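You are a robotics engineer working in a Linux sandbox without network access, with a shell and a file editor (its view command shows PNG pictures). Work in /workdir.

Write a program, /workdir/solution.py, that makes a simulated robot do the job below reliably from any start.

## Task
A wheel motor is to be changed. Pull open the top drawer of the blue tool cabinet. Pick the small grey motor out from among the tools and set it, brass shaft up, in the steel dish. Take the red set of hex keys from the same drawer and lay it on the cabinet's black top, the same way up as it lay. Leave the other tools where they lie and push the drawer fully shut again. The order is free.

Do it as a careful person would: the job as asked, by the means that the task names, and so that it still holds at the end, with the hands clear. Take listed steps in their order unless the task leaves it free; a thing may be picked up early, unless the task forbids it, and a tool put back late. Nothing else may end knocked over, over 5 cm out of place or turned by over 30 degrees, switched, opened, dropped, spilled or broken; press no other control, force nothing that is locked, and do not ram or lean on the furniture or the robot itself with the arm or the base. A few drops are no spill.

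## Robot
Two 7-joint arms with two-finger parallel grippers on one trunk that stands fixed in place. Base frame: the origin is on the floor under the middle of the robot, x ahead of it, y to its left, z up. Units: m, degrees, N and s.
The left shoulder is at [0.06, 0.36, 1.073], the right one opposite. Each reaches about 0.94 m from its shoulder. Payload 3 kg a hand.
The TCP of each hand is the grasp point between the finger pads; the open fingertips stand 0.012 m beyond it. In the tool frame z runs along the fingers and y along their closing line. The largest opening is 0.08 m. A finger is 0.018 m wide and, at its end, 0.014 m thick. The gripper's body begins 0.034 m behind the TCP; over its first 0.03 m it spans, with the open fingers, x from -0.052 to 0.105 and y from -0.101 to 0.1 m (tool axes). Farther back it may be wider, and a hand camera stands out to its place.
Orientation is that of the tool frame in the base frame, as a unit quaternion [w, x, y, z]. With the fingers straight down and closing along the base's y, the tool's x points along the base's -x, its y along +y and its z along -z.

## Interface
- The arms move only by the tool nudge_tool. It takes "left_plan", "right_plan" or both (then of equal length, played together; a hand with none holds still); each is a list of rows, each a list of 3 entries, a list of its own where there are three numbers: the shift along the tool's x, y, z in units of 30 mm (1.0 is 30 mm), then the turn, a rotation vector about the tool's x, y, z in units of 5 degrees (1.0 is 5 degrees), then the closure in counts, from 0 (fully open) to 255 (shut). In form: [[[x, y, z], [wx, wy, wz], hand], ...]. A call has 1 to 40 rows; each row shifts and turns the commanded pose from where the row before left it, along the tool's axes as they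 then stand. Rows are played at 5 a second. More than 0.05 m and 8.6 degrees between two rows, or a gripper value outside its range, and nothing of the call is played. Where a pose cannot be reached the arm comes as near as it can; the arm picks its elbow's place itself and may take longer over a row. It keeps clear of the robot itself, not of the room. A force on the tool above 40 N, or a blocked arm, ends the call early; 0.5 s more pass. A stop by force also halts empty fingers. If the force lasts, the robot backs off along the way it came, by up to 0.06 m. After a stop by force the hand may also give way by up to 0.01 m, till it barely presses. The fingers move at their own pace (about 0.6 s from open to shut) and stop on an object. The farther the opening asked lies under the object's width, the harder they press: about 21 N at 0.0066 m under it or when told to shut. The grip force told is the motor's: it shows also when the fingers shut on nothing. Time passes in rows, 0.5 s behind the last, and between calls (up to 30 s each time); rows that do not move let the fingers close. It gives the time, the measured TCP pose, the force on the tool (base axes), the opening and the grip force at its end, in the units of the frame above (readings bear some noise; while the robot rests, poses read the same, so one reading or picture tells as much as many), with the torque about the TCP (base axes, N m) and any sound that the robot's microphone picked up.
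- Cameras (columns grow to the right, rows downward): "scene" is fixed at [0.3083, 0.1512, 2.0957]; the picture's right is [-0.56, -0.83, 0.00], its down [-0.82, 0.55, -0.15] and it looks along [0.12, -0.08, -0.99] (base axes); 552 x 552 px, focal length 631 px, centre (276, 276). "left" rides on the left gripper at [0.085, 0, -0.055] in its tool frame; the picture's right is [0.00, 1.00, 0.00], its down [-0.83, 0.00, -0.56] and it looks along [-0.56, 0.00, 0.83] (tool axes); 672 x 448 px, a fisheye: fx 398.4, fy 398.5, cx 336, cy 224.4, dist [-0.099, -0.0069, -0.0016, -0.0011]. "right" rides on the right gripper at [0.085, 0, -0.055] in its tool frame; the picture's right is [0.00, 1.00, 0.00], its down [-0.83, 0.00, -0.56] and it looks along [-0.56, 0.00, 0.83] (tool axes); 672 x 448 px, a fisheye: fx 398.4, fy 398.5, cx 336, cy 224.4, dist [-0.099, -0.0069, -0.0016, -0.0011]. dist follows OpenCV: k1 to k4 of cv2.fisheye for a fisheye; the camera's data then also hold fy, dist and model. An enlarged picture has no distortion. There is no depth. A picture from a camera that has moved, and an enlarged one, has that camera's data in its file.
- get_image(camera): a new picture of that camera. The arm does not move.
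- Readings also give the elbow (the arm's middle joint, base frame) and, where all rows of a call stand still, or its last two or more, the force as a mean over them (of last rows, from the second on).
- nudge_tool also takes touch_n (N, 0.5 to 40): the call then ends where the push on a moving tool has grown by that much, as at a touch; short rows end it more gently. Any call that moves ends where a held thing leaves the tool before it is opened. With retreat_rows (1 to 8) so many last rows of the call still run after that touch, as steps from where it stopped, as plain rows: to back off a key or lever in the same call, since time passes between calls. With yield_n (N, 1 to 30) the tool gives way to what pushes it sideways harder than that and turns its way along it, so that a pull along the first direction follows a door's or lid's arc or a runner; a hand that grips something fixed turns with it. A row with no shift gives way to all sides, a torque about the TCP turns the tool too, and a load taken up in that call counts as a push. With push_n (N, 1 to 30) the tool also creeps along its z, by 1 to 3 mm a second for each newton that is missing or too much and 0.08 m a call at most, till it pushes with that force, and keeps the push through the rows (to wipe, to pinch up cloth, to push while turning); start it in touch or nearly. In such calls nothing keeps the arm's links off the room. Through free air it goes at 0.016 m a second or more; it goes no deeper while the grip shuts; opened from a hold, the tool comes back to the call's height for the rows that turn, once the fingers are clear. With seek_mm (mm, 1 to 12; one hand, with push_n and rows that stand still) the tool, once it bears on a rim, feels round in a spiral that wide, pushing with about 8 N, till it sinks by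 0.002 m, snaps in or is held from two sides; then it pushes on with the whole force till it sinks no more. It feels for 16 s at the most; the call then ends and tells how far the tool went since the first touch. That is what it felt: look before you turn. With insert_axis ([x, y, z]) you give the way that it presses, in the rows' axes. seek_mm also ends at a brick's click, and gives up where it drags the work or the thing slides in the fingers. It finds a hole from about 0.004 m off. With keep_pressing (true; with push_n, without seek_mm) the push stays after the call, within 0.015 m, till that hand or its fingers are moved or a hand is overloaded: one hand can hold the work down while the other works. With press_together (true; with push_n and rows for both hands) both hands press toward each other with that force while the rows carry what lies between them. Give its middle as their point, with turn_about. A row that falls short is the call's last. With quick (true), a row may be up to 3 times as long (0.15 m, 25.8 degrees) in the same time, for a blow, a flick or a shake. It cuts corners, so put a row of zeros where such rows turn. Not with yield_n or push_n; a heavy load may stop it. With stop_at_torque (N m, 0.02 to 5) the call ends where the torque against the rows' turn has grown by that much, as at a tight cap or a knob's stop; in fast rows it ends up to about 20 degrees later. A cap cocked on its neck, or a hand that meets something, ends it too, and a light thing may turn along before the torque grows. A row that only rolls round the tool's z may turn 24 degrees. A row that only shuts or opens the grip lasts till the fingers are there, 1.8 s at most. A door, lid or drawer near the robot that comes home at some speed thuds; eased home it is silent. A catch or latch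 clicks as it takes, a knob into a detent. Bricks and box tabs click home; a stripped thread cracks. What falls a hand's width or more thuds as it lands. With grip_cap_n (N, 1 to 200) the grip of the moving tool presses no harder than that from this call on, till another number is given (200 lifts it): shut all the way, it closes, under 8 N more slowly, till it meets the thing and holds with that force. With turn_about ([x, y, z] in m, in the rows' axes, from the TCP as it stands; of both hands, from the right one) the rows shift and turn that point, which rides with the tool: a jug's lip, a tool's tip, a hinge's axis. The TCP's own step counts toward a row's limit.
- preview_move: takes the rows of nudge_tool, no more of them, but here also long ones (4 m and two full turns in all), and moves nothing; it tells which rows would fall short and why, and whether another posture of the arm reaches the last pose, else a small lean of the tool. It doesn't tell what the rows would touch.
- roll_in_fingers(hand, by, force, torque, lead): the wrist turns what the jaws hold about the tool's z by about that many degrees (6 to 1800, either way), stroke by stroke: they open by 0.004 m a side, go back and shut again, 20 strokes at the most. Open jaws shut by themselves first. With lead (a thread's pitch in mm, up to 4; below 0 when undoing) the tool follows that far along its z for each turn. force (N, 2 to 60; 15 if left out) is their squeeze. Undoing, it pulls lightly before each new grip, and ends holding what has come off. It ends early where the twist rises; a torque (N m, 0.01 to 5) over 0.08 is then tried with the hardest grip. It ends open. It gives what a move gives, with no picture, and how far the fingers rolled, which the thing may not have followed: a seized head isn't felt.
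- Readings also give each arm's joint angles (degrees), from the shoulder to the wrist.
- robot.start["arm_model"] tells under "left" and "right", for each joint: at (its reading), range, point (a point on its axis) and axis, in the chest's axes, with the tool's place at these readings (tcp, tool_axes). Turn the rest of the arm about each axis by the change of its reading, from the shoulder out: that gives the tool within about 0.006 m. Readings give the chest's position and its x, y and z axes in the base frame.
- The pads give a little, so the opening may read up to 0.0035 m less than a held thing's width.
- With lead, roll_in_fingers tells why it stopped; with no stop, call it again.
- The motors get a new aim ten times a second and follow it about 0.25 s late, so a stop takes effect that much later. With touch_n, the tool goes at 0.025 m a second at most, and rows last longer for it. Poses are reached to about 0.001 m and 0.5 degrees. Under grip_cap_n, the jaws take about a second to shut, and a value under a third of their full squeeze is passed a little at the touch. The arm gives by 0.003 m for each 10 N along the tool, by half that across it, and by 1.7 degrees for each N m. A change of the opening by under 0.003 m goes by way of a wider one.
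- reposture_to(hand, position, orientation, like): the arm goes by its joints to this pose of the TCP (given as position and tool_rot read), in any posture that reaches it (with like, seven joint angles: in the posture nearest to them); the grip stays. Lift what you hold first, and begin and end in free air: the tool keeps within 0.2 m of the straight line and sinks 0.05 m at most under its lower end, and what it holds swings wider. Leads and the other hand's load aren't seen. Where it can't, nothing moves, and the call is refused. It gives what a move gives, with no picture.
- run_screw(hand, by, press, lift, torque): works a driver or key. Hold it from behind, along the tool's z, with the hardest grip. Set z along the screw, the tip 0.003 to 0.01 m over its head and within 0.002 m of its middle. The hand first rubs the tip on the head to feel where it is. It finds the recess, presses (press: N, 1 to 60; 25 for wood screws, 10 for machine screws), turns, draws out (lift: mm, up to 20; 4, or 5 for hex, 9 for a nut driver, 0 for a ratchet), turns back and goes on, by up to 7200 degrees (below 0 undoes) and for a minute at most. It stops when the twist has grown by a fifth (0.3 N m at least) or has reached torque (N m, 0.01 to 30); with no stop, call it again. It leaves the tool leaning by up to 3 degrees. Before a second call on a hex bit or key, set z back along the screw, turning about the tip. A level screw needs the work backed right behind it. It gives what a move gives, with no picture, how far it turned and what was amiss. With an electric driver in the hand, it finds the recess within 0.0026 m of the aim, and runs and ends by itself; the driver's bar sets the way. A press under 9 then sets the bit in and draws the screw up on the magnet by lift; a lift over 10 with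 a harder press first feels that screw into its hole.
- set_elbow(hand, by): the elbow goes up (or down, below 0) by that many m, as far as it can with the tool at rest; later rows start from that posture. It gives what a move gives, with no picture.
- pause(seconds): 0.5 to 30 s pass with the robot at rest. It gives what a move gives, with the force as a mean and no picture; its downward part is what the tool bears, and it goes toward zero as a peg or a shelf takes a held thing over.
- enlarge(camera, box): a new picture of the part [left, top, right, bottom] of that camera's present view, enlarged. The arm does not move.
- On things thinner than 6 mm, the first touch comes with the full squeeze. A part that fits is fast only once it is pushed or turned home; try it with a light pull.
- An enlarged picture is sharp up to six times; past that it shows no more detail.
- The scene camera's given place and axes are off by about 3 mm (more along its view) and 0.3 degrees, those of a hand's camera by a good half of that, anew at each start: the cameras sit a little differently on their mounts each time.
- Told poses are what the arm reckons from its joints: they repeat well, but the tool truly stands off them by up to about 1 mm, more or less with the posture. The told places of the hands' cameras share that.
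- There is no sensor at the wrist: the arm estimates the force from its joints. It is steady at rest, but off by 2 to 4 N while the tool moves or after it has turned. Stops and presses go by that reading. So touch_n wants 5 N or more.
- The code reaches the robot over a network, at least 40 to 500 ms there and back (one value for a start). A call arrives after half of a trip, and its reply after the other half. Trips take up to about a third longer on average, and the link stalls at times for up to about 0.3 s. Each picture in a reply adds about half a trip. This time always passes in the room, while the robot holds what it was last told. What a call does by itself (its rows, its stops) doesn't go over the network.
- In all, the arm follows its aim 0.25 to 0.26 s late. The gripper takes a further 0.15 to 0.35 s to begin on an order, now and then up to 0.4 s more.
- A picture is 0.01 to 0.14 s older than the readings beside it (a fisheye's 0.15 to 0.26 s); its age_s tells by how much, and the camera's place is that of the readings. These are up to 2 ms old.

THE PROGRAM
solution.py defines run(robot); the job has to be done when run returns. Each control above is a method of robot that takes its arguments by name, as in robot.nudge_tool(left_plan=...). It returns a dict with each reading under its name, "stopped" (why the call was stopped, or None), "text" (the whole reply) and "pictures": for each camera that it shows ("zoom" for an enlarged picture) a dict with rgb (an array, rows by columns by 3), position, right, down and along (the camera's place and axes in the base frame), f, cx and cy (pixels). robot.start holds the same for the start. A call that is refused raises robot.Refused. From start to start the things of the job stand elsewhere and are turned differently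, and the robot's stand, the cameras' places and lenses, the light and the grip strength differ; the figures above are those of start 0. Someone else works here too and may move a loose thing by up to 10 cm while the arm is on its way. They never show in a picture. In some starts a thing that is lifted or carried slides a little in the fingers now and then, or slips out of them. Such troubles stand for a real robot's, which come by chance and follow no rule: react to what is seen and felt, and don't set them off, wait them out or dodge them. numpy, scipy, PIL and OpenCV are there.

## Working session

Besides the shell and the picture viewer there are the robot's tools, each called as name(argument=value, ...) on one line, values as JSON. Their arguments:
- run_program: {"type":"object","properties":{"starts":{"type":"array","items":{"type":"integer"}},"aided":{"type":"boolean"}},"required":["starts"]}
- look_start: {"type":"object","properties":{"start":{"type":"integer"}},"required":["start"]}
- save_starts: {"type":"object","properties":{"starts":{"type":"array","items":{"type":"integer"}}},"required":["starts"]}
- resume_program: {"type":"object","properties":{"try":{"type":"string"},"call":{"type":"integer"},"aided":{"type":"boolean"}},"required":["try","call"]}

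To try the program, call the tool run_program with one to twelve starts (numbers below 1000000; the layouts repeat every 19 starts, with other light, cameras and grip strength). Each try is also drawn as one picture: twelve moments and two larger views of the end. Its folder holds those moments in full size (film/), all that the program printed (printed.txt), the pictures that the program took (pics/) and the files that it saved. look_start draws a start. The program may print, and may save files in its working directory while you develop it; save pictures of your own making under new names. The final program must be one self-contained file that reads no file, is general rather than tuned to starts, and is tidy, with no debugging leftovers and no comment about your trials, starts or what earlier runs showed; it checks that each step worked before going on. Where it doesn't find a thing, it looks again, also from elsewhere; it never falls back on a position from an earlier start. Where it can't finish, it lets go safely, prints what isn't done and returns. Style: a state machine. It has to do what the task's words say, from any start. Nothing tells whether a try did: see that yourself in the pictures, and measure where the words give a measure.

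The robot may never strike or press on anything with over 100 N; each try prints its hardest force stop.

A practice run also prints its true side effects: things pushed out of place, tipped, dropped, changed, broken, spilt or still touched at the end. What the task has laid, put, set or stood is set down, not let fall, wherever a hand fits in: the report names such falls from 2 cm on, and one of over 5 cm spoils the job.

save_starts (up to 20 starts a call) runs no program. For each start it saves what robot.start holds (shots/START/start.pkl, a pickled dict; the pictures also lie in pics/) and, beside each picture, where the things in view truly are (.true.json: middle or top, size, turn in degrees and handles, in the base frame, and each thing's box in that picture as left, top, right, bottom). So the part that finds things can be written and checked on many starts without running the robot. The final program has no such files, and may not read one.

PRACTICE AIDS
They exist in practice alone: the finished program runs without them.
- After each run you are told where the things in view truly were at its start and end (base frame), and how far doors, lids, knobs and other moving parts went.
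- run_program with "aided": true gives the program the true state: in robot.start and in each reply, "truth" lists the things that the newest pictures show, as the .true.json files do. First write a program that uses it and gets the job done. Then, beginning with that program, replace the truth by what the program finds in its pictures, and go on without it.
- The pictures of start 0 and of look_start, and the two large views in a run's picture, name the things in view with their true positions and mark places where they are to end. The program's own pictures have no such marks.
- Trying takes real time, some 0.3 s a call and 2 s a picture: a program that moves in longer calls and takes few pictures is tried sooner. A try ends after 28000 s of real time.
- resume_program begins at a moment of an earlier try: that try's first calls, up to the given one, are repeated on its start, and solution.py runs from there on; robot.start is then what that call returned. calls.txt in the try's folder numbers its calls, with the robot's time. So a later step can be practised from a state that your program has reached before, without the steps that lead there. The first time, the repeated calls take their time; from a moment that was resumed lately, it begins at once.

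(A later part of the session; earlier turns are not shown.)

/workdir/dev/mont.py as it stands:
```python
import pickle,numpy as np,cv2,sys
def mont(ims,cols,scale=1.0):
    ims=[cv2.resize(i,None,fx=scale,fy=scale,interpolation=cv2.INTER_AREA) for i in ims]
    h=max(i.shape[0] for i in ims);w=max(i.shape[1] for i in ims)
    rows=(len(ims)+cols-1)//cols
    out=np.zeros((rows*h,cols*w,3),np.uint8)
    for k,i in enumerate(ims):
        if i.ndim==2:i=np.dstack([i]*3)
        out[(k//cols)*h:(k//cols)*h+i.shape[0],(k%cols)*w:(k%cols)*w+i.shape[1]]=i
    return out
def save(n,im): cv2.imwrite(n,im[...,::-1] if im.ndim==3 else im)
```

View /workdir/dev/m_scene.png

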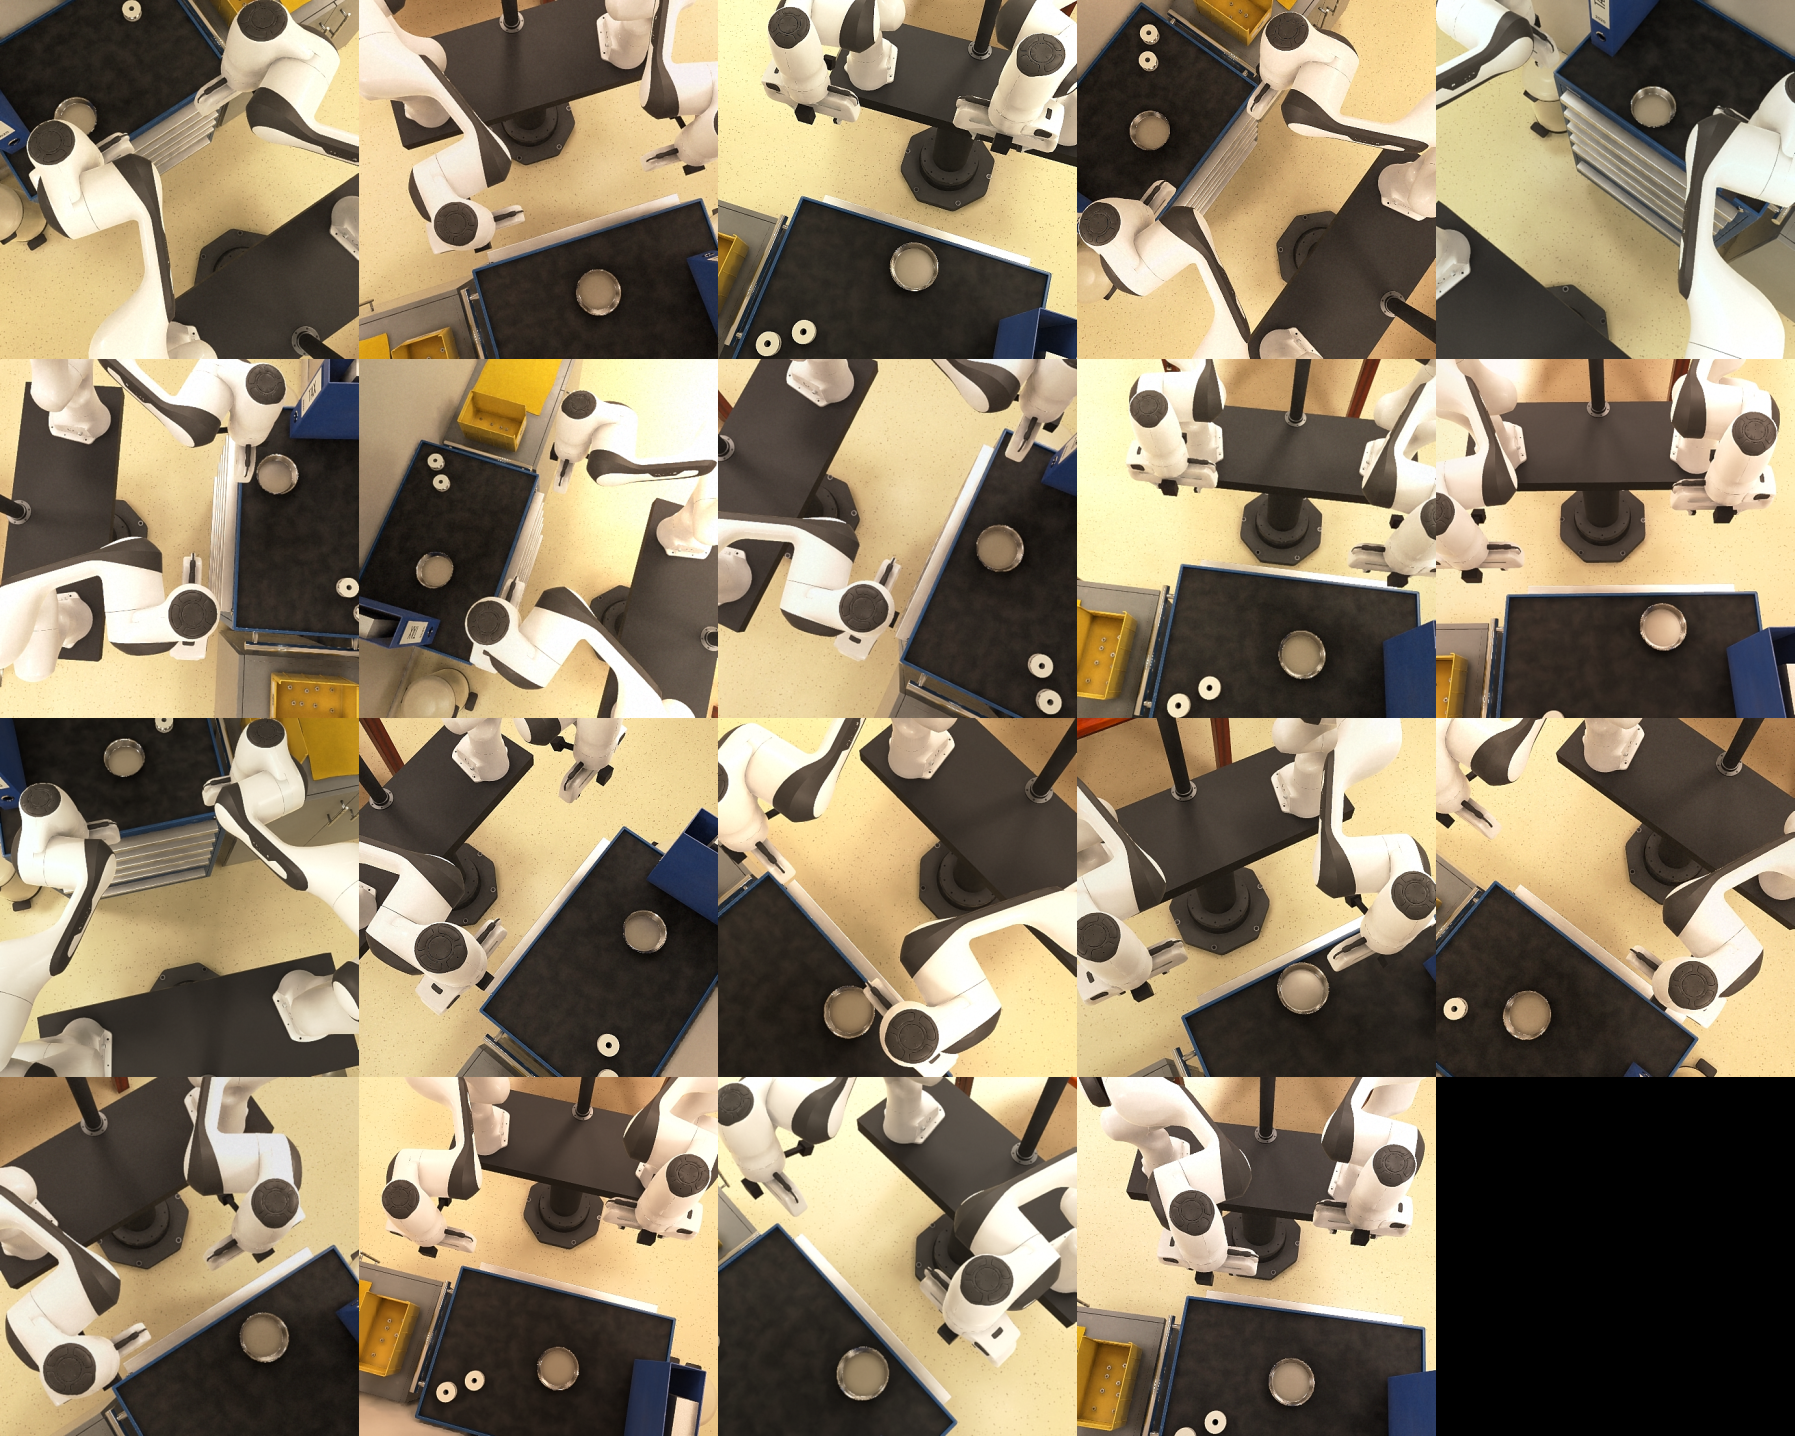

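View /workdir/dev/m_right.png

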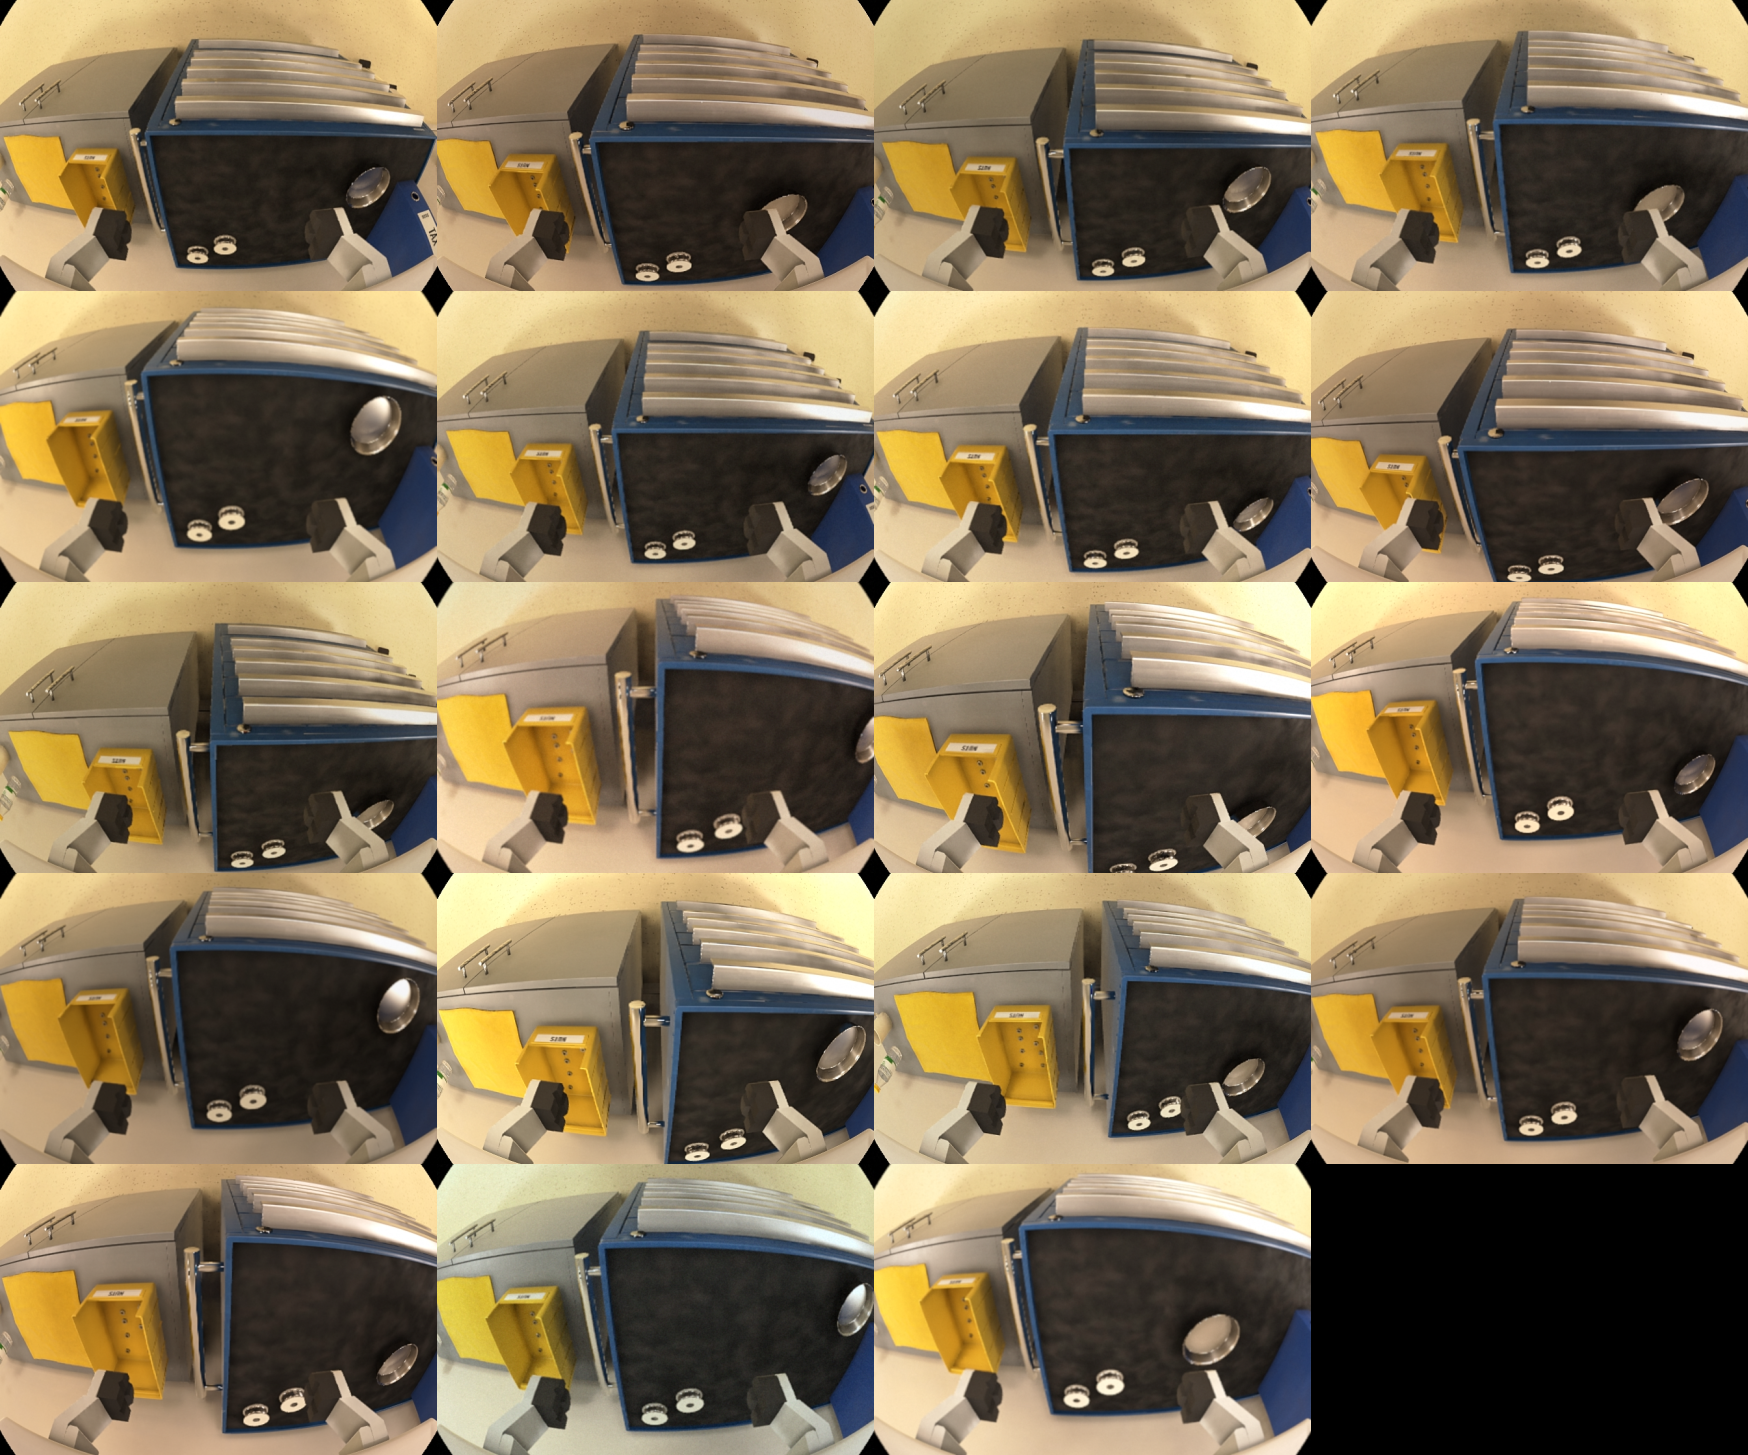

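```bash
cd /workdir; cat > dev/base.py <<'E'
import numpy as np, cv2, pickle, os
from scipy.spatial.transform import Rotation as Rot

def q2R(q): return Rot.from_quat([q[1],q[2],q[3],q[0]]).as_matrix()
def R2q(R):
    q=Rot.from_matrix(R).as_quat(); return [float(q[3]),float(q[0]),float(q[1]),float(q[2])]
DOWN=np.array([[-1,0,0],[0,1,0],[0,0,-1.]])
def rz(d): return Rot.from_euler('z',d,degrees=True).as_matrix()
def ry(d): return Rot.from_euler('y',d,degrees=True).as_matrix()
def rx(d): return Rot.from_euler('x',d,degrees=True).as_matrix()
class X:
    def __init__(s,robot):
        s.r=robot; s.last=robot.start; s.grip={'left':0,'right':0}; s.n=0
    def pose(s,h): return np.array(s.last[h+'_position']),q2R(s.last[h+'_tool_rot'])
    def rows(s,h,p,R,step=0.04,ang=7,grip=None):
        p0,R0=s.pose(h); p=np.array(p,float)
        if R is None:R=R0
        if grip is not None: s.grip[h]=grip
        rv=Rot.from_matrix(R0.T@R).as_rotvec()
        n=int(max(1,np.ceil(np.linalg.norm(p-p0)/step),np.ceil(np.degrees(np.linalg.norm(rv))/ang)))
        out=[];Rc=R0
        for i in range(n):
            out.append([(Rc.T@(p-p0)/n/0.03).tolist(),(np.degrees(rv)/n/5).tolist(),s.grip[h]])
            Rc=Rc@Rot.from_rotvec(rv/n).as_matrix()
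        return out
    def show(s,h,tag=''):
        l=s.last
        print(tag,'t',l['time_s'],h,l[h+'_position'],l[h+'_tool_rot'],'F',l[h+'_contact_force'],'M',l[h+'_moment'],'op',l[h+'_opening'],l[h+'_grip_force'],'J',l[h+'_joint angles'],'el',l[h+'_elbow'],'stop',l['stopped'],list(l.get('pictures',{})))
    def move(s,h,p,R=None,step=0.04,ang=7,grip=None,**k):
        rows=s.rows(h,p,R,step,ang,grip)
        while rows:
            s.last=s.r.nudge_tool(**{h+'_plan':rows[:40]},**k); rows=rows[40:]
            if s.last['stopped']:break
        s.show(h,'move->%s'%np.round(p,4))
        return s.last
    def hand(s,h,g,n=1,**k):
        s.grip[h]=g
        s.last=s.r.nudge_tool(**{h+'_plan':[[[0,0,0],[0,0,0],g]]*n},**k); s.show(h,'grip')
    def pic(s,c,name,box=None):
        r=s.r.get_image(camera=c) if box is None else s.r.enlarge(camera=c,box=box)
        pickle.dump({k:v for k,v in r.items()},open(name+'.pkl','wb'))
        return r
E
cat dev/base.py > solution.py; cat >> solution.py <<'E'
def run(robot):
    x=X(robot)
    print(os.getcwd())
    r=x.move('left',[0.35,0.5,1.3],DOWN)
    print(r['text']); print(r.keys())
    x.move('right',[0.45,-0.30,1.1],DOWN)
    # look along +y at the handle's end
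    R=rz(90)@ry(-20)@DOWN
    print(robot.preview_move(right_plan=x.rows('right',[0.50,-0.24,0.98],R))['text'])
    x.move('right',[0.48,-0.26,0.95],rz(60)@ry(-30)@DOWN)
    r=x.pic('right','a'); print(r['text']); print(r.keys())
    r=x.pic('right','b',[186,74,486,274]); print(r['text'])
    x.move('right',[0.46,-0.2,0.9],ry(-60)@DOWN)
    x.pic('right','c')
    x.pic('right','d',[186,74,486,274])
    x.pic('scene','e')
E
```

```text
(no output)
```

run_program(starts=[0], aided=true)

```text
start 0: the program ran to its end; ended at 14 s after 10 calls; force stops 0; side effects: none; picture: runs/002_start0/film.png
truly, at the start (base frame, m): top tool cabinet drawer middle [0.761, 0.1, 0.872], slid to 0.0 (shut 0.0, open 0.375); weigh dish top [0.755, 0.209, 0.971], turned -173.0 degrees; tool cabinet top top [0.86, 0.1, 0.96], turned -90.0 degrees; weighing dish middle [0.755, 0.209, 0.977], turned -173.0 degrees; ring binder middle [0.92, 0.38, 1.119], turned -90.0 degrees
truly, at the end (base frame, m): top tool cabinet drawer middle [0.761, 0.1, 0.872], slid to 0.0 (shut 0.0, open 0.375); weigh dish top [0.755, 0.209, 0.971], turned -173.0 degrees; tool cabinet top top [0.86, 0.1, 0.96], turned -90.0 degrees; second tool cabinet drawer middle [0.761, 0.1, 0.779], slid to 0.0 (shut 0.0, open 0.375)
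truly, parts that move: top tool cabinet drawer slides from 0 (shut) to 375 (open) mm: 0 at the start, 0 to 0 on the way, 0 at the end; second tool cabinet drawer slides from 0 (shut) to 375 (open) mm: 0 at the start, 0 to 0 on the way, 0 at the end
/workdir/runs/002_start0
move->[0.35 0.5  1.3 ] t 2.4 left [0.3491, 0.5008, 1.2995] [0.001, 0.001, 1.0, -0.001] F [-1.5, -0.7, 1.2] M [0.06, -0.31, -0.06] op 0.0802 0.1 J [-2.5, -40.9, -14.0, 120.6, -9.1, 99.2, -14.8] el [-0.0869, 0.3738, 1.364] stop None []
time_s: 2.4
left_position: [0.3491, 0.5008, 1.2995]
left_tool_rot: [0.001, 0.001, 1.0, -0.001]
left_contact_force: [-1.5, -0.7, 1.2]
left_moment: [0.06, -0.31, -0.06]
left_opening: 0.0802
left_grip_force: 0.1
left_joint angles: [-2.5, -40.9, -14.0, 120.6, -9.1, 99.2, -14.8]
left_elbow: [-0.0869, 0.3738, 1.364]
right_position: [0.5035, -0.118, 1.268]
right_tool_rot: [0.0, 0.0, 1.0, 0.0]
right_contact_force: [0.4, -0.2, -0.2]
right_moment: [-0.02, 0.05, 0.02]
right_opening: 0.0802
right_grip_force: 0.0
right_joint angles: [22.8, -9.1, 5.3, 99.8, 0.8, 89.2, 28.0]
right_elbow: [0.086, -0.3408, 1.3979]
left joints allow a turn about the tool's z of: [330.0, -230.0]
chest position: [0.0001, 0.0, 1.073]
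chest axes: [[1.0, 0.0001, -0.0002], [-0.0001, 1.0, 0.0001], [0.0002, -0.0001, 1.0]]
dict_keys(['stopped', 'text', 'time_s', 'left_position', 'left_tool_rot', 'left_contact_force', 'left_moment', 'left_opening', 'left_grip_force', 'left_joint angles', 'left_elbow', 'right_position', 'right_tool_rot', 'right_contact_force', 'right_moment', 'right_opening', 'right_grip_force', 'right_joint angles', 'right_elbow', "left joints allow a turn about the tool's z of", 'chest position', 'chest axes', 'truth', 'pictures'])
move->[ 0.45 -0.3   1.1 ] t 4.5 right [0.4503, -0.2995, 1.0995] [0.0, 0.0, 1.0, 0.001] F [0.0, 0.3, 0.5] M [-0.01, -0.1, 0.0] op 0.0802 0.0 J [15.1, -28.4, -5.7, 142.7, -2.9, 65.6, 11.2] el [-0.013, -0.3879, 1.3901] stop None []
every row is in reach
move->[ 0.48 -0.26  0.95] t 7.4 right [0.4796, -0.26, 0.9501] [0.224, -0.485, 0.835, 0.13] F [-0.1, 0.5, -4.1] M [0.05, -0.21, 0.36] op 0.0802 0.0 J [61.6, -20.8, -53.1, 160.0, 26.8, 15.5, -77.5] el [0.087, -0.4491, 1.386] stop None []
taken
dict_keys(['stopped', 'text', 'taken', 'truth', 'pictures'])
1.95 times; it has an f, cx and cy of its own
move->[ 0.46 -0.2   0.9 ] t 13.2 right [0.4613, -0.2004, 0.9005] [0.502, 0.004, 0.865, -0.002] F [2.6, -2.9, -3.4] M [0.27, -0.33, 0.27] op 0.0802 0.1 J [-49.1, -71.1, 106.8, 151.8, 164.2, 17.4, -77.2] el [-0.081, -0.076, 1.153] stop None []
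```

```bash
cd /workdir; ls -R runs/002_start0; cat runs/002_start0/calls.txt; python3 -c "
import sys;sys.path.insert(0,'dev')
from mont import *
ims=[list(pickle.load(open(f'runs/002_start0/{n}.pkl','rb'))['pictures'].values())[0] for n in 'abcde']
for i in ims: print({k:(v if k!='rgb' else v.shape) for k,v in i.items()})
save('dev/m.png',mont([i['rgb'] for i in ims],2))
"
```

```text
runs/002_start0:
a.pkl
b.pkl
c.pkl
calls.txt
d.pkl
e.pkl
film
film.png
pics
printed.txt
solution.py

runs/002_start0/film:
00_0s.png
01_0s.png
02_7s.png
03_7s.png
04_7s.png
05_13s.png
06_13s.png
07_14s.png
08_14s.png
09_14s.png
10_14s.png
11_14s.png

runs/002_start0/pics:
000_left.json
000_left.png
000_right.json
000_right.png
000_scene.json
000_scene.png
006_right.json
006_right.png
007_zoom.json
007_zoom.png
010_right.json
010_right.png
011_zoom.json
011_zoom.png
012_scene.json
012_scene.png
1 2.4 s nudge_tool
2 4.5 s nudge_tool
3 4.7 s preview_move
4 7.4 s nudge_tool
5 7.6 s get_image
6 7.9 s enlarge
7 13.2 s nudge_tool
8 13.4 s get_image
9 13.7 s enlarge
10 14.0 s get_image
{'position': array([ 0.4303, -0.348 ,  0.9549]), 'right': array([-0.8667,  0.4988,  0.0017]), 'down': array([0.2184, 0.3765, 0.9004]), 'along': array([ 0.4485,  0.7807, -0.4352]), 'f': 398.4, 'cx': 336.0, 'cy': 224.4, 'fy': 398.5, 'dist': array([-0.099 , -0.0069, -0.0016, -0.0011]), 'model': 'fisheye', 'age_s': 0.204, 'rgb': (448, 672, 3)}
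{'position': array([ 0.4303, -0.348 ,  0.9551]), 'right': array([-0.8662,  0.4997,  0.0019]), 'down': array([0.2192, 0.3764, 0.9002]), 'along': array([ 0.4491,  0.7802, -0.4356]), 'f': 776.1, 'cx': 335.8, 'cy': 452.2, 'age_s': 0.206, 'rgb': (672, 672, 3)}
{'position': array([ 0.3721, -0.2001,  0.8534]), 'right': array([ 0.0075,  1.    , -0.0021]), 'down': array([-0.0769,  0.0027,  0.997 ]), 'along': array([ 0.997 , -0.0073,  0.077 ]), 'f': 398.4, 'cx': 336.0, 'cy': 224.4, 'fy': 398.5, 'dist': array([-0.099 , -0.0069, -0.0016, -0.0011]), 'model': 'fisheye', 'age_s': 0.21, 'rgb': (448, 672, 3)}
{'position': array([ 0.3721, -0.2001,  0.8535]), 'right': array([ 0.0059,  1.    , -0.0028]), 'down': array([-0.0764,  0.0032,  0.997 ]), 'along': array([ 0.997 , -0.0057,  0.0764]), 'f': 776.1, 'cx': 335.8, 'cy': 452.2, 'age_s': 0.211, 'rgb': (672, 672, 3)}
{'position': array([0.3083, 0.1512, 2.0957]), 'right': array([-0.5563, -0.831 ,  0.    ]), 'down': array([-0.8218,  0.5502, -0.1483]), 'along': array([ 0.1232, -0.0825, -0.9889]), 'f': 631.4, 'cx': 276.0, 'cy': 276.0, 'age_s': 0.043, 'rgb': (552, 552, 3)}
```

View /workdir/dev/m.png

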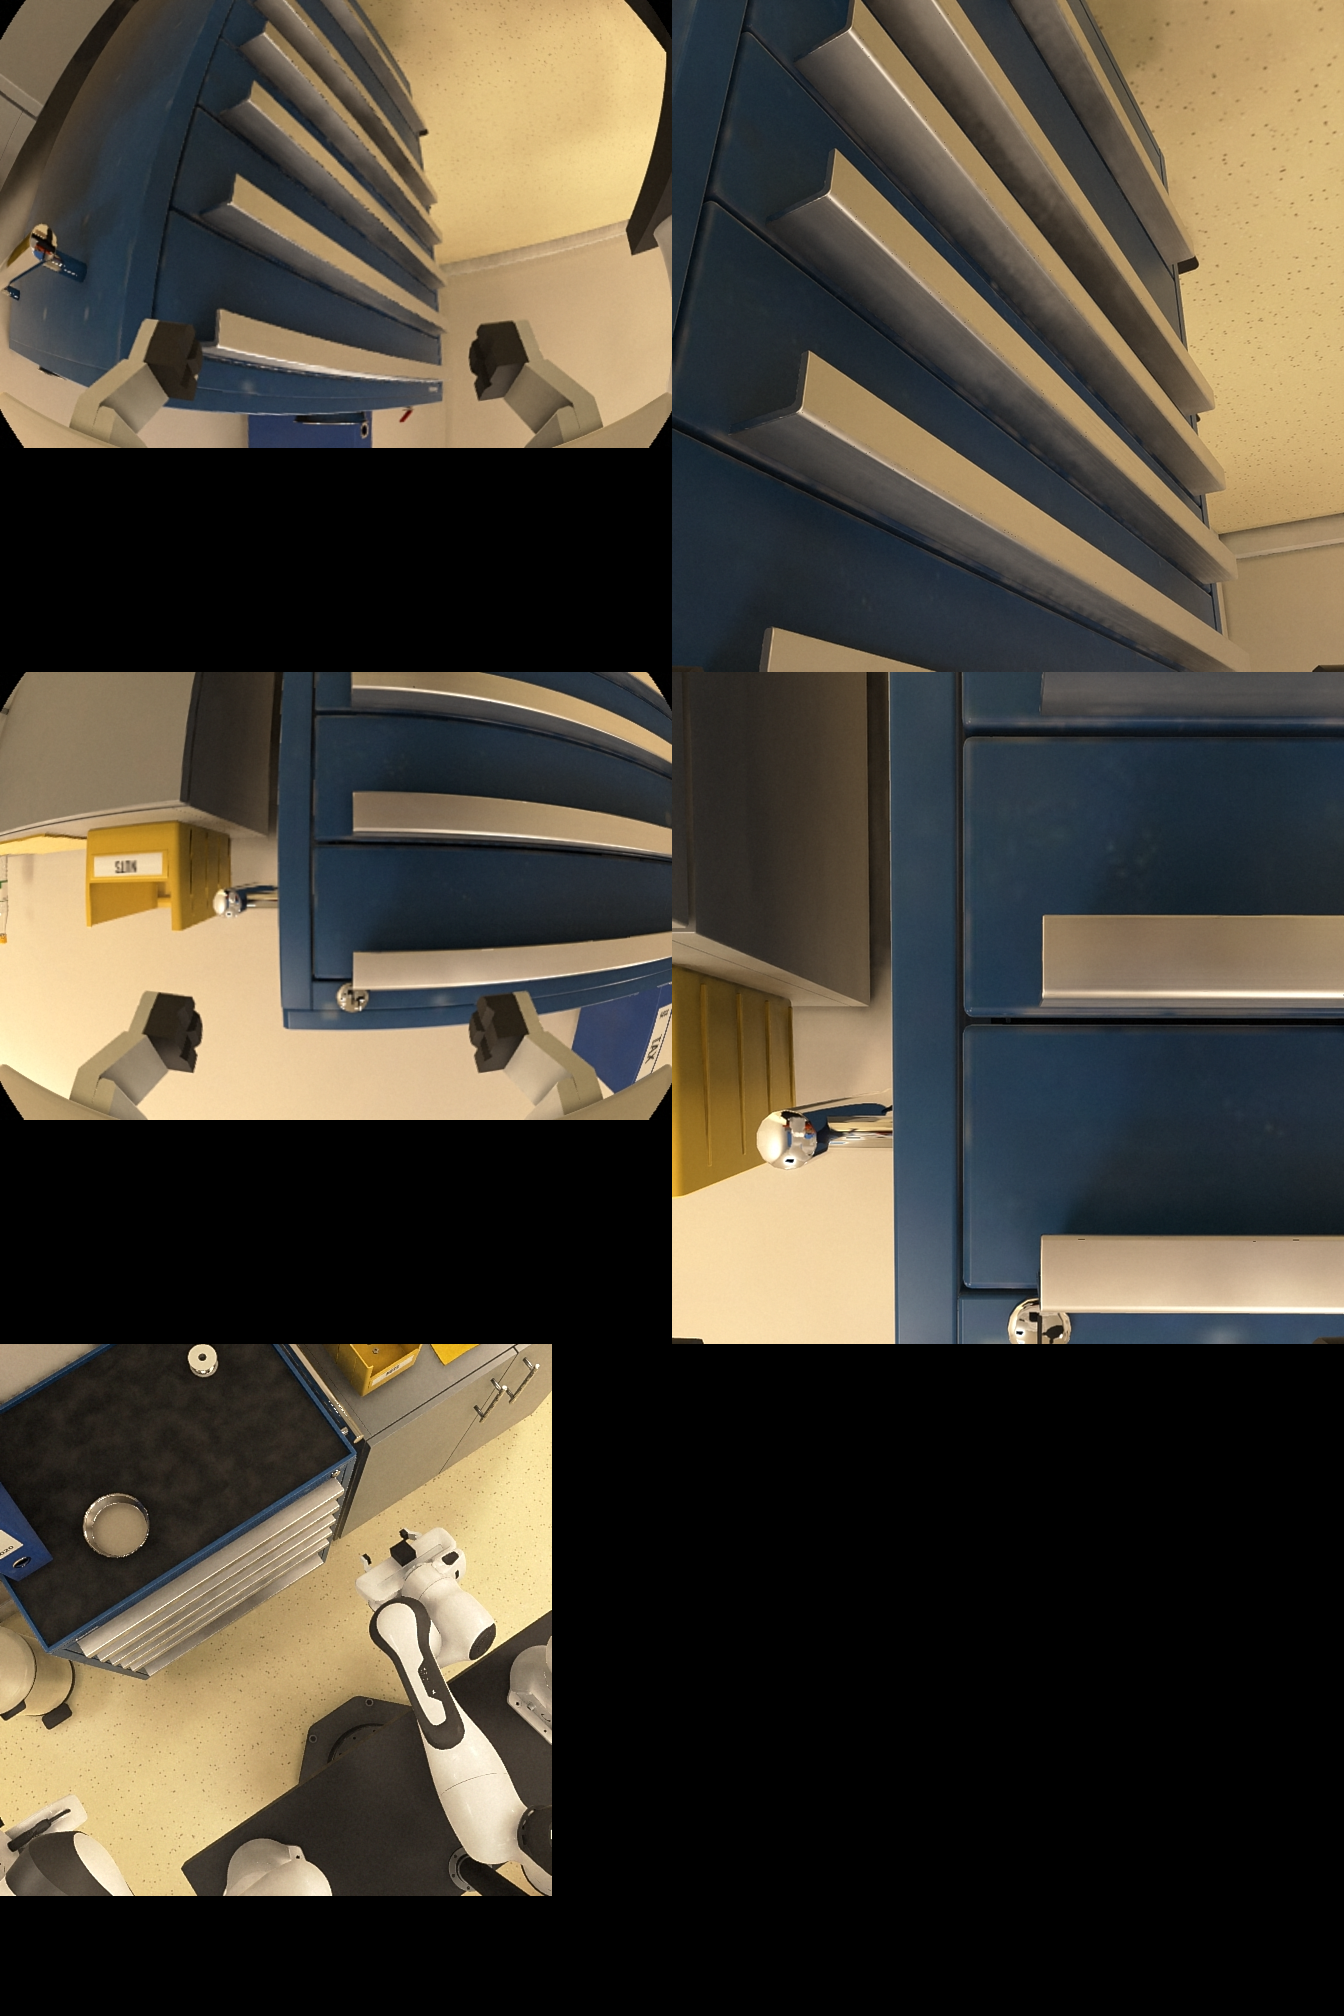

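View /workdir/runs/002_start0/film.png

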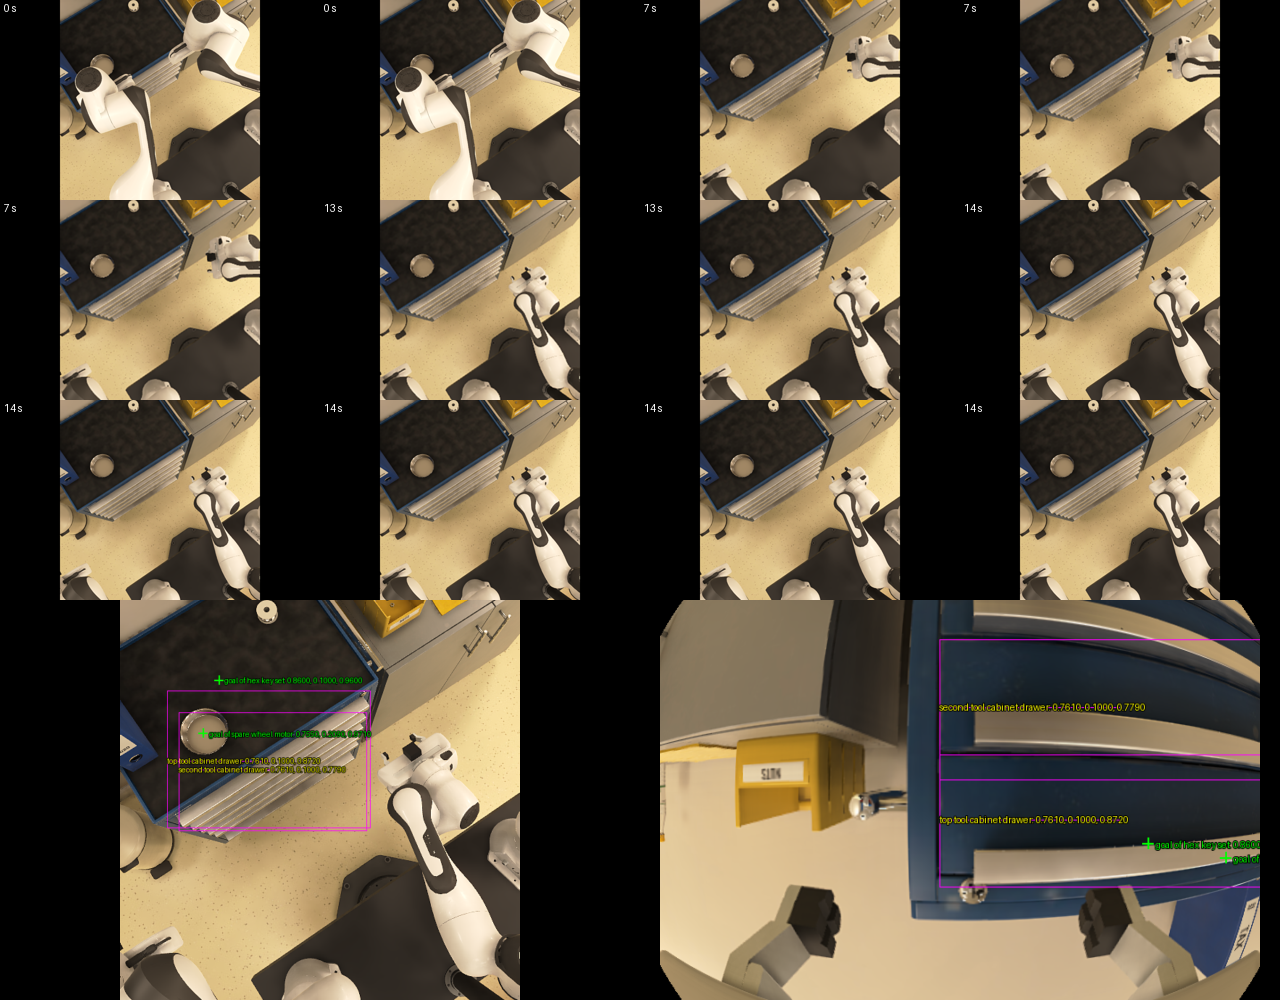

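```bash
cd /workdir; cat > dev/cam.py <<'E'
import numpy as np, cv2, pickle
def axes(p):
    M=np.array([p['right'],p['down'],p['along']],float).T
    u,_,vt=np.linalg.svd(M); return u@vt
def rays(p,uv):
    uv=np.asarray(uv,float).reshape(-1,2)
    x=(uv[:,0]-p['cx'])/p['f']; y=(uv[:,1]-p['cy'])/p.get('fy',p['f'])
    if p.get('model')=='fisheye':
        k=p['dist']; td=np.hypot(x,y); t=td.copy()
        for _ in range(12):
            t2=t*t
            t=t-(t*(1+t2*(k[0]+t2*(k[1]+t2*(k[2]+t2*k[3]))))-td)/(1+t2*(3*k[0]+t2*(5*k[1]+t2*(7*k[2]+t2*9*k[3]))))
        s=np.sin(t)/np.maximum(td,1e-9); d=np.c_[x*s,y*s,np.cos(t)]
    else:
        d=np.c_[x,y,np.ones(len(x))]; d/=np.linalg.norm(d,axis=1)[:,None]
    return d@axes(p).T
def proj(p,P):
    P=np.asarray(P,float); c=(P-p['position'])@axes(p)
    if p.get('model')=='fisheye':
        k=p['dist']; r=np.hypot(c[...,0],c[...,1]); t=np.arctan2(r,c[...,2]); t=np.minimum(t,1.4); t2=t*t
        s=t*(1+t2*(k[0]+t2*(k[1]+t2*(k[2]+t2*k[3]))))/np.maximum(r,1e-9)
    else: s=1/np.maximum(c[...,2],1e-6)
    return np.stack([p['cx']+p['f']*c[...,0]*s,p['cy']+p.get('fy',p['f'])*c[...,1]*s],-1)
def tri(obs):
    A=np.zeros((3,3));b=np.zeros(3)
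    for p,uv in obs:
        d=rays(p,uv)[0];M=np.eye(3)-np.outer(d,d);A+=M;b+=M@p['position']
    return np.linalg.solve(A,b)
def onz(p,uv,z,ax=2):
    d=rays(p,uv); return p['position']+d*((z-p['position'][ax])/d[:,ax])[:,None]
def load(f): return list(pickle.load(open(f,'rb'))['pictures'].values())[0]
def ortho(p,x0,x1,y0,y1,z,res=0.001):
    xs=np.arange(x1,x0,-res);ys=np.arange(y1,y0,-res)
    P=np.stack(np.broadcast_arrays(xs[:,None],ys[None,:],z),-1)
    uv=proj(p,P).astype(np.float32)
    return cv2.remap(p['rgb'],uv[...,0],uv[...,1],cv2.INTER_LINEAR)
E
python3 -c "
import sys;sys.path.insert(0,'dev')
from cam import *
np.set_printoptions(precision=4,suppress=True)
a,b,c,d,e=[load(f'runs/002_start0/{n}.pkl') for n in 'abcde']
print('lip bottom1',tri([(b,(100,628)),(d,(370,564))]))
print('top front1',tri([(a,(216,350)),(d,(370,640))]))
print('lip bottom2',tri([(b,(136,352)),(d,(371,243))]))
print('top front2',tri([(b,(131,412)),(d,(371,325))]))
print('top back2',onz(b,(58,435),-0.19,1))
print('drawer corner',tri([(b,(0,432)),(d,(292,348))]), tri([(a,(171,209)),(d,(292,348))]))
print('cab top corner',onz(c,(283,357),0.63,0), 'drawer top',onz(d,(292,616),0.63,0))
s=pickle.load(open('shots/0/start.pkl','rb'))['pictures']['scene']
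print('pole',onz(s,(470,522),0.74),'plate edge',onz(s,[(300,440),(520,290)],0.74))
for i in range(19):
    S=pickle.load(open(f'shots/{i}/start.pkl','rb'))['pictures']
    print(i,[(c,p['rgb'].shape,p['f'],p['cx'],p['cy'],p.get('dist'),p.get('model')) for c,p in S.items() if c!='left'])
"
```

```text
lip bottom1 [ 0.5979 -0.1912  0.9039]
top front1 [ 0.6011 -0.1908  0.9281]
lip bottom2 [ 0.5978 -0.1913  0.8111]
top front2 [ 0.5966 -0.1912  0.8344]
top back2 [[ 0.6313 -0.19    0.8335]]
drawer corner [ 0.6292 -0.2146  0.841 ] [ 0.6326 -0.2161  0.839 ]
cab top corner [[ 0.63   -0.2393  0.9676]] drawer top [[ 0.63   -0.2163  0.929 ]]
pole [[-0.1682 -0.0087  0.74  ]] plate edge [[ 0.1613  0.1892  0.74  ]
 [ 0.158  -0.3836  0.74  ]]
0 [('scene', (552, 552, 3), 631.4, 276.0, 276.0, None, None), ('right', (448, 672, 3), 398.4, 336.0, 224.4, array([-0.099 , -0.0069, -0.0016, -0.0011]), 'fisheye')]
1 [('scene', (552, 552, 3), 625.9, 276.0, 276.0, None, None), ('right', (448, 672, 3), 398.4, 336.0, 224.4, array([-0.099 , -0.0069, -0.0016, -0.0011]), 'fisheye')]
2 [('scene', (552, 552, 3), 671.0, 276.0, 276.0, None, None), ('right', (448, 672, 3), 398.4, 336.0, 224.4, array([-0.099 , -0.0069, -0.0016, -0.0011]), 'fisheye')]
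3 [('scene', (552, 552, 3), 592.6, 276.0, 276.0, None, None), ('right', (448, 672, 3), 398.4, 336.0, 224.4, array([-0.099 , -0.0069, -0.0016, -0.0011]), 'fisheye')]
4 [('scene', (552, 552, 3), 673.5, 276.0, 276.0, None, None), ('right', (448, 672, 3), 398.4, 336.0, 224.4, array([-0.099 , -0.0069, -0.0016, -0.0011]), 'fisheye')]
5 [('scene', (552, 552, 3), 601.8, 276.0, 276.0, None, None), ('right', (448, 672, 3), 398.4, 336.0, 224.4, array([-0.099 , -0.0069, -0.0016, -0.0011]), 'fisheye')]
6 [('scene', (552, 552, 3), 533.7, 276.0, 276.0, None, None), ('right', (448, 672, 3), 398.4, 336.0, 224.4, array([-0.099 , -0.0069, -0.0016, -0.0011]), 'fisheye')]
7 [('scene', (552, 552, 3), 665.6, 276.0, 276.0, None, None), ('right', (448, 672, 3), 398.4, 336.0, 224.4, array([-0.099 , -0.0069, -0.0016, -0.0011]), 'fisheye')]
8 [('scene', (552, 552, 3), 595.1, 276.0, 276.0, None, None), ('right', (448, 672, 3), 398.4, 336.0, 224.4, array([-0.099 , -0.0069, -0.0016, -0.0011]), 'fisheye')]
9 [('scene', (552, 552, 3), 646.7, 276.0, 276.0, None, None), ('right', (448, 672, 3), 398.4, 336.0, 224.4, array([-0.099 , -0.0069, -0.0016, -0.0011]), 'fisheye')]
10 [('scene', (552, 552, 3), 592.7, 276.0, 276.0, None, None), ('right', (448, 672, 3), 398.4, 336.0, 224.4, array([-0.099 , -0.0069, -0.0016, -0.0011]), 'fisheye')]
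11 [('scene', (552, 552, 3), 628.1, 276.0, 276.0, None, None), ('right', (448, 672, 3), 398.4, 336.0, 224.4, array([-0.099 , -0.0069, -0.0016, -0.0011]), 'fisheye')]
12 [('scene', (552, 552, 3), 720.7, 276.0, 276.0, None, None), ('right', (448, 672, 3), 398.4, 336.0, 224.4, array([-0.099 , -0.0069, -0.0016, -0.0011]), 'fisheye')]
13 [('scene', (552, 552, 3), 694.8, 276.0, 276.0, None, None), ('right', (448, 672, 3), 398.4, 336.0, 224.4, array([-0.099 , -0.0069, -0.0016, -0.0011]), 'fisheye')]
14 [('scene', (552, 552, 3), 684.7, 276.0, 276.0, None, None), ('right', (448, 672, 3), 398.4, 336.0, 224.4, array([-0.099 , -0.0069, -0.0016, -0.0011]), 'fisheye')]
15 [('scene', (552, 552, 3), 692.3, 276.0, 276.0, None, None), ('right', (448, 672, 3), 398.4, 336.0, 224.4, array([-0.099 , -0.0069, -0.0016, -0.0011]), 'fisheye')]
16 [('scene', (552, 552, 3), 573.7, 276.0, 276.0, None, None), ('right', (448, 672, 3), 398.4, 336.0, 224.4, array([-0.099 , -0.0069, -0.0016, -0.0011]), 'fisheye')]
17 [('scene', (552, 552, 3), 709.6, 276.0, 276.0, None, None), ('right', (448, 672, 3), 398.4, 336.0, 224.4, array([-0.099 , -0.0069, -0.0016, -0.0011]), 'fisheye')]
18 [('scene', (552, 552, 3), 611.8, 276.0, 276.0, None, None), ('right', (448, 672, 3), 398.4, 336.0, 224.4, array([-0.099 , -0.0069, -0.0016, -0.0011]), 'fisheye')]
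```

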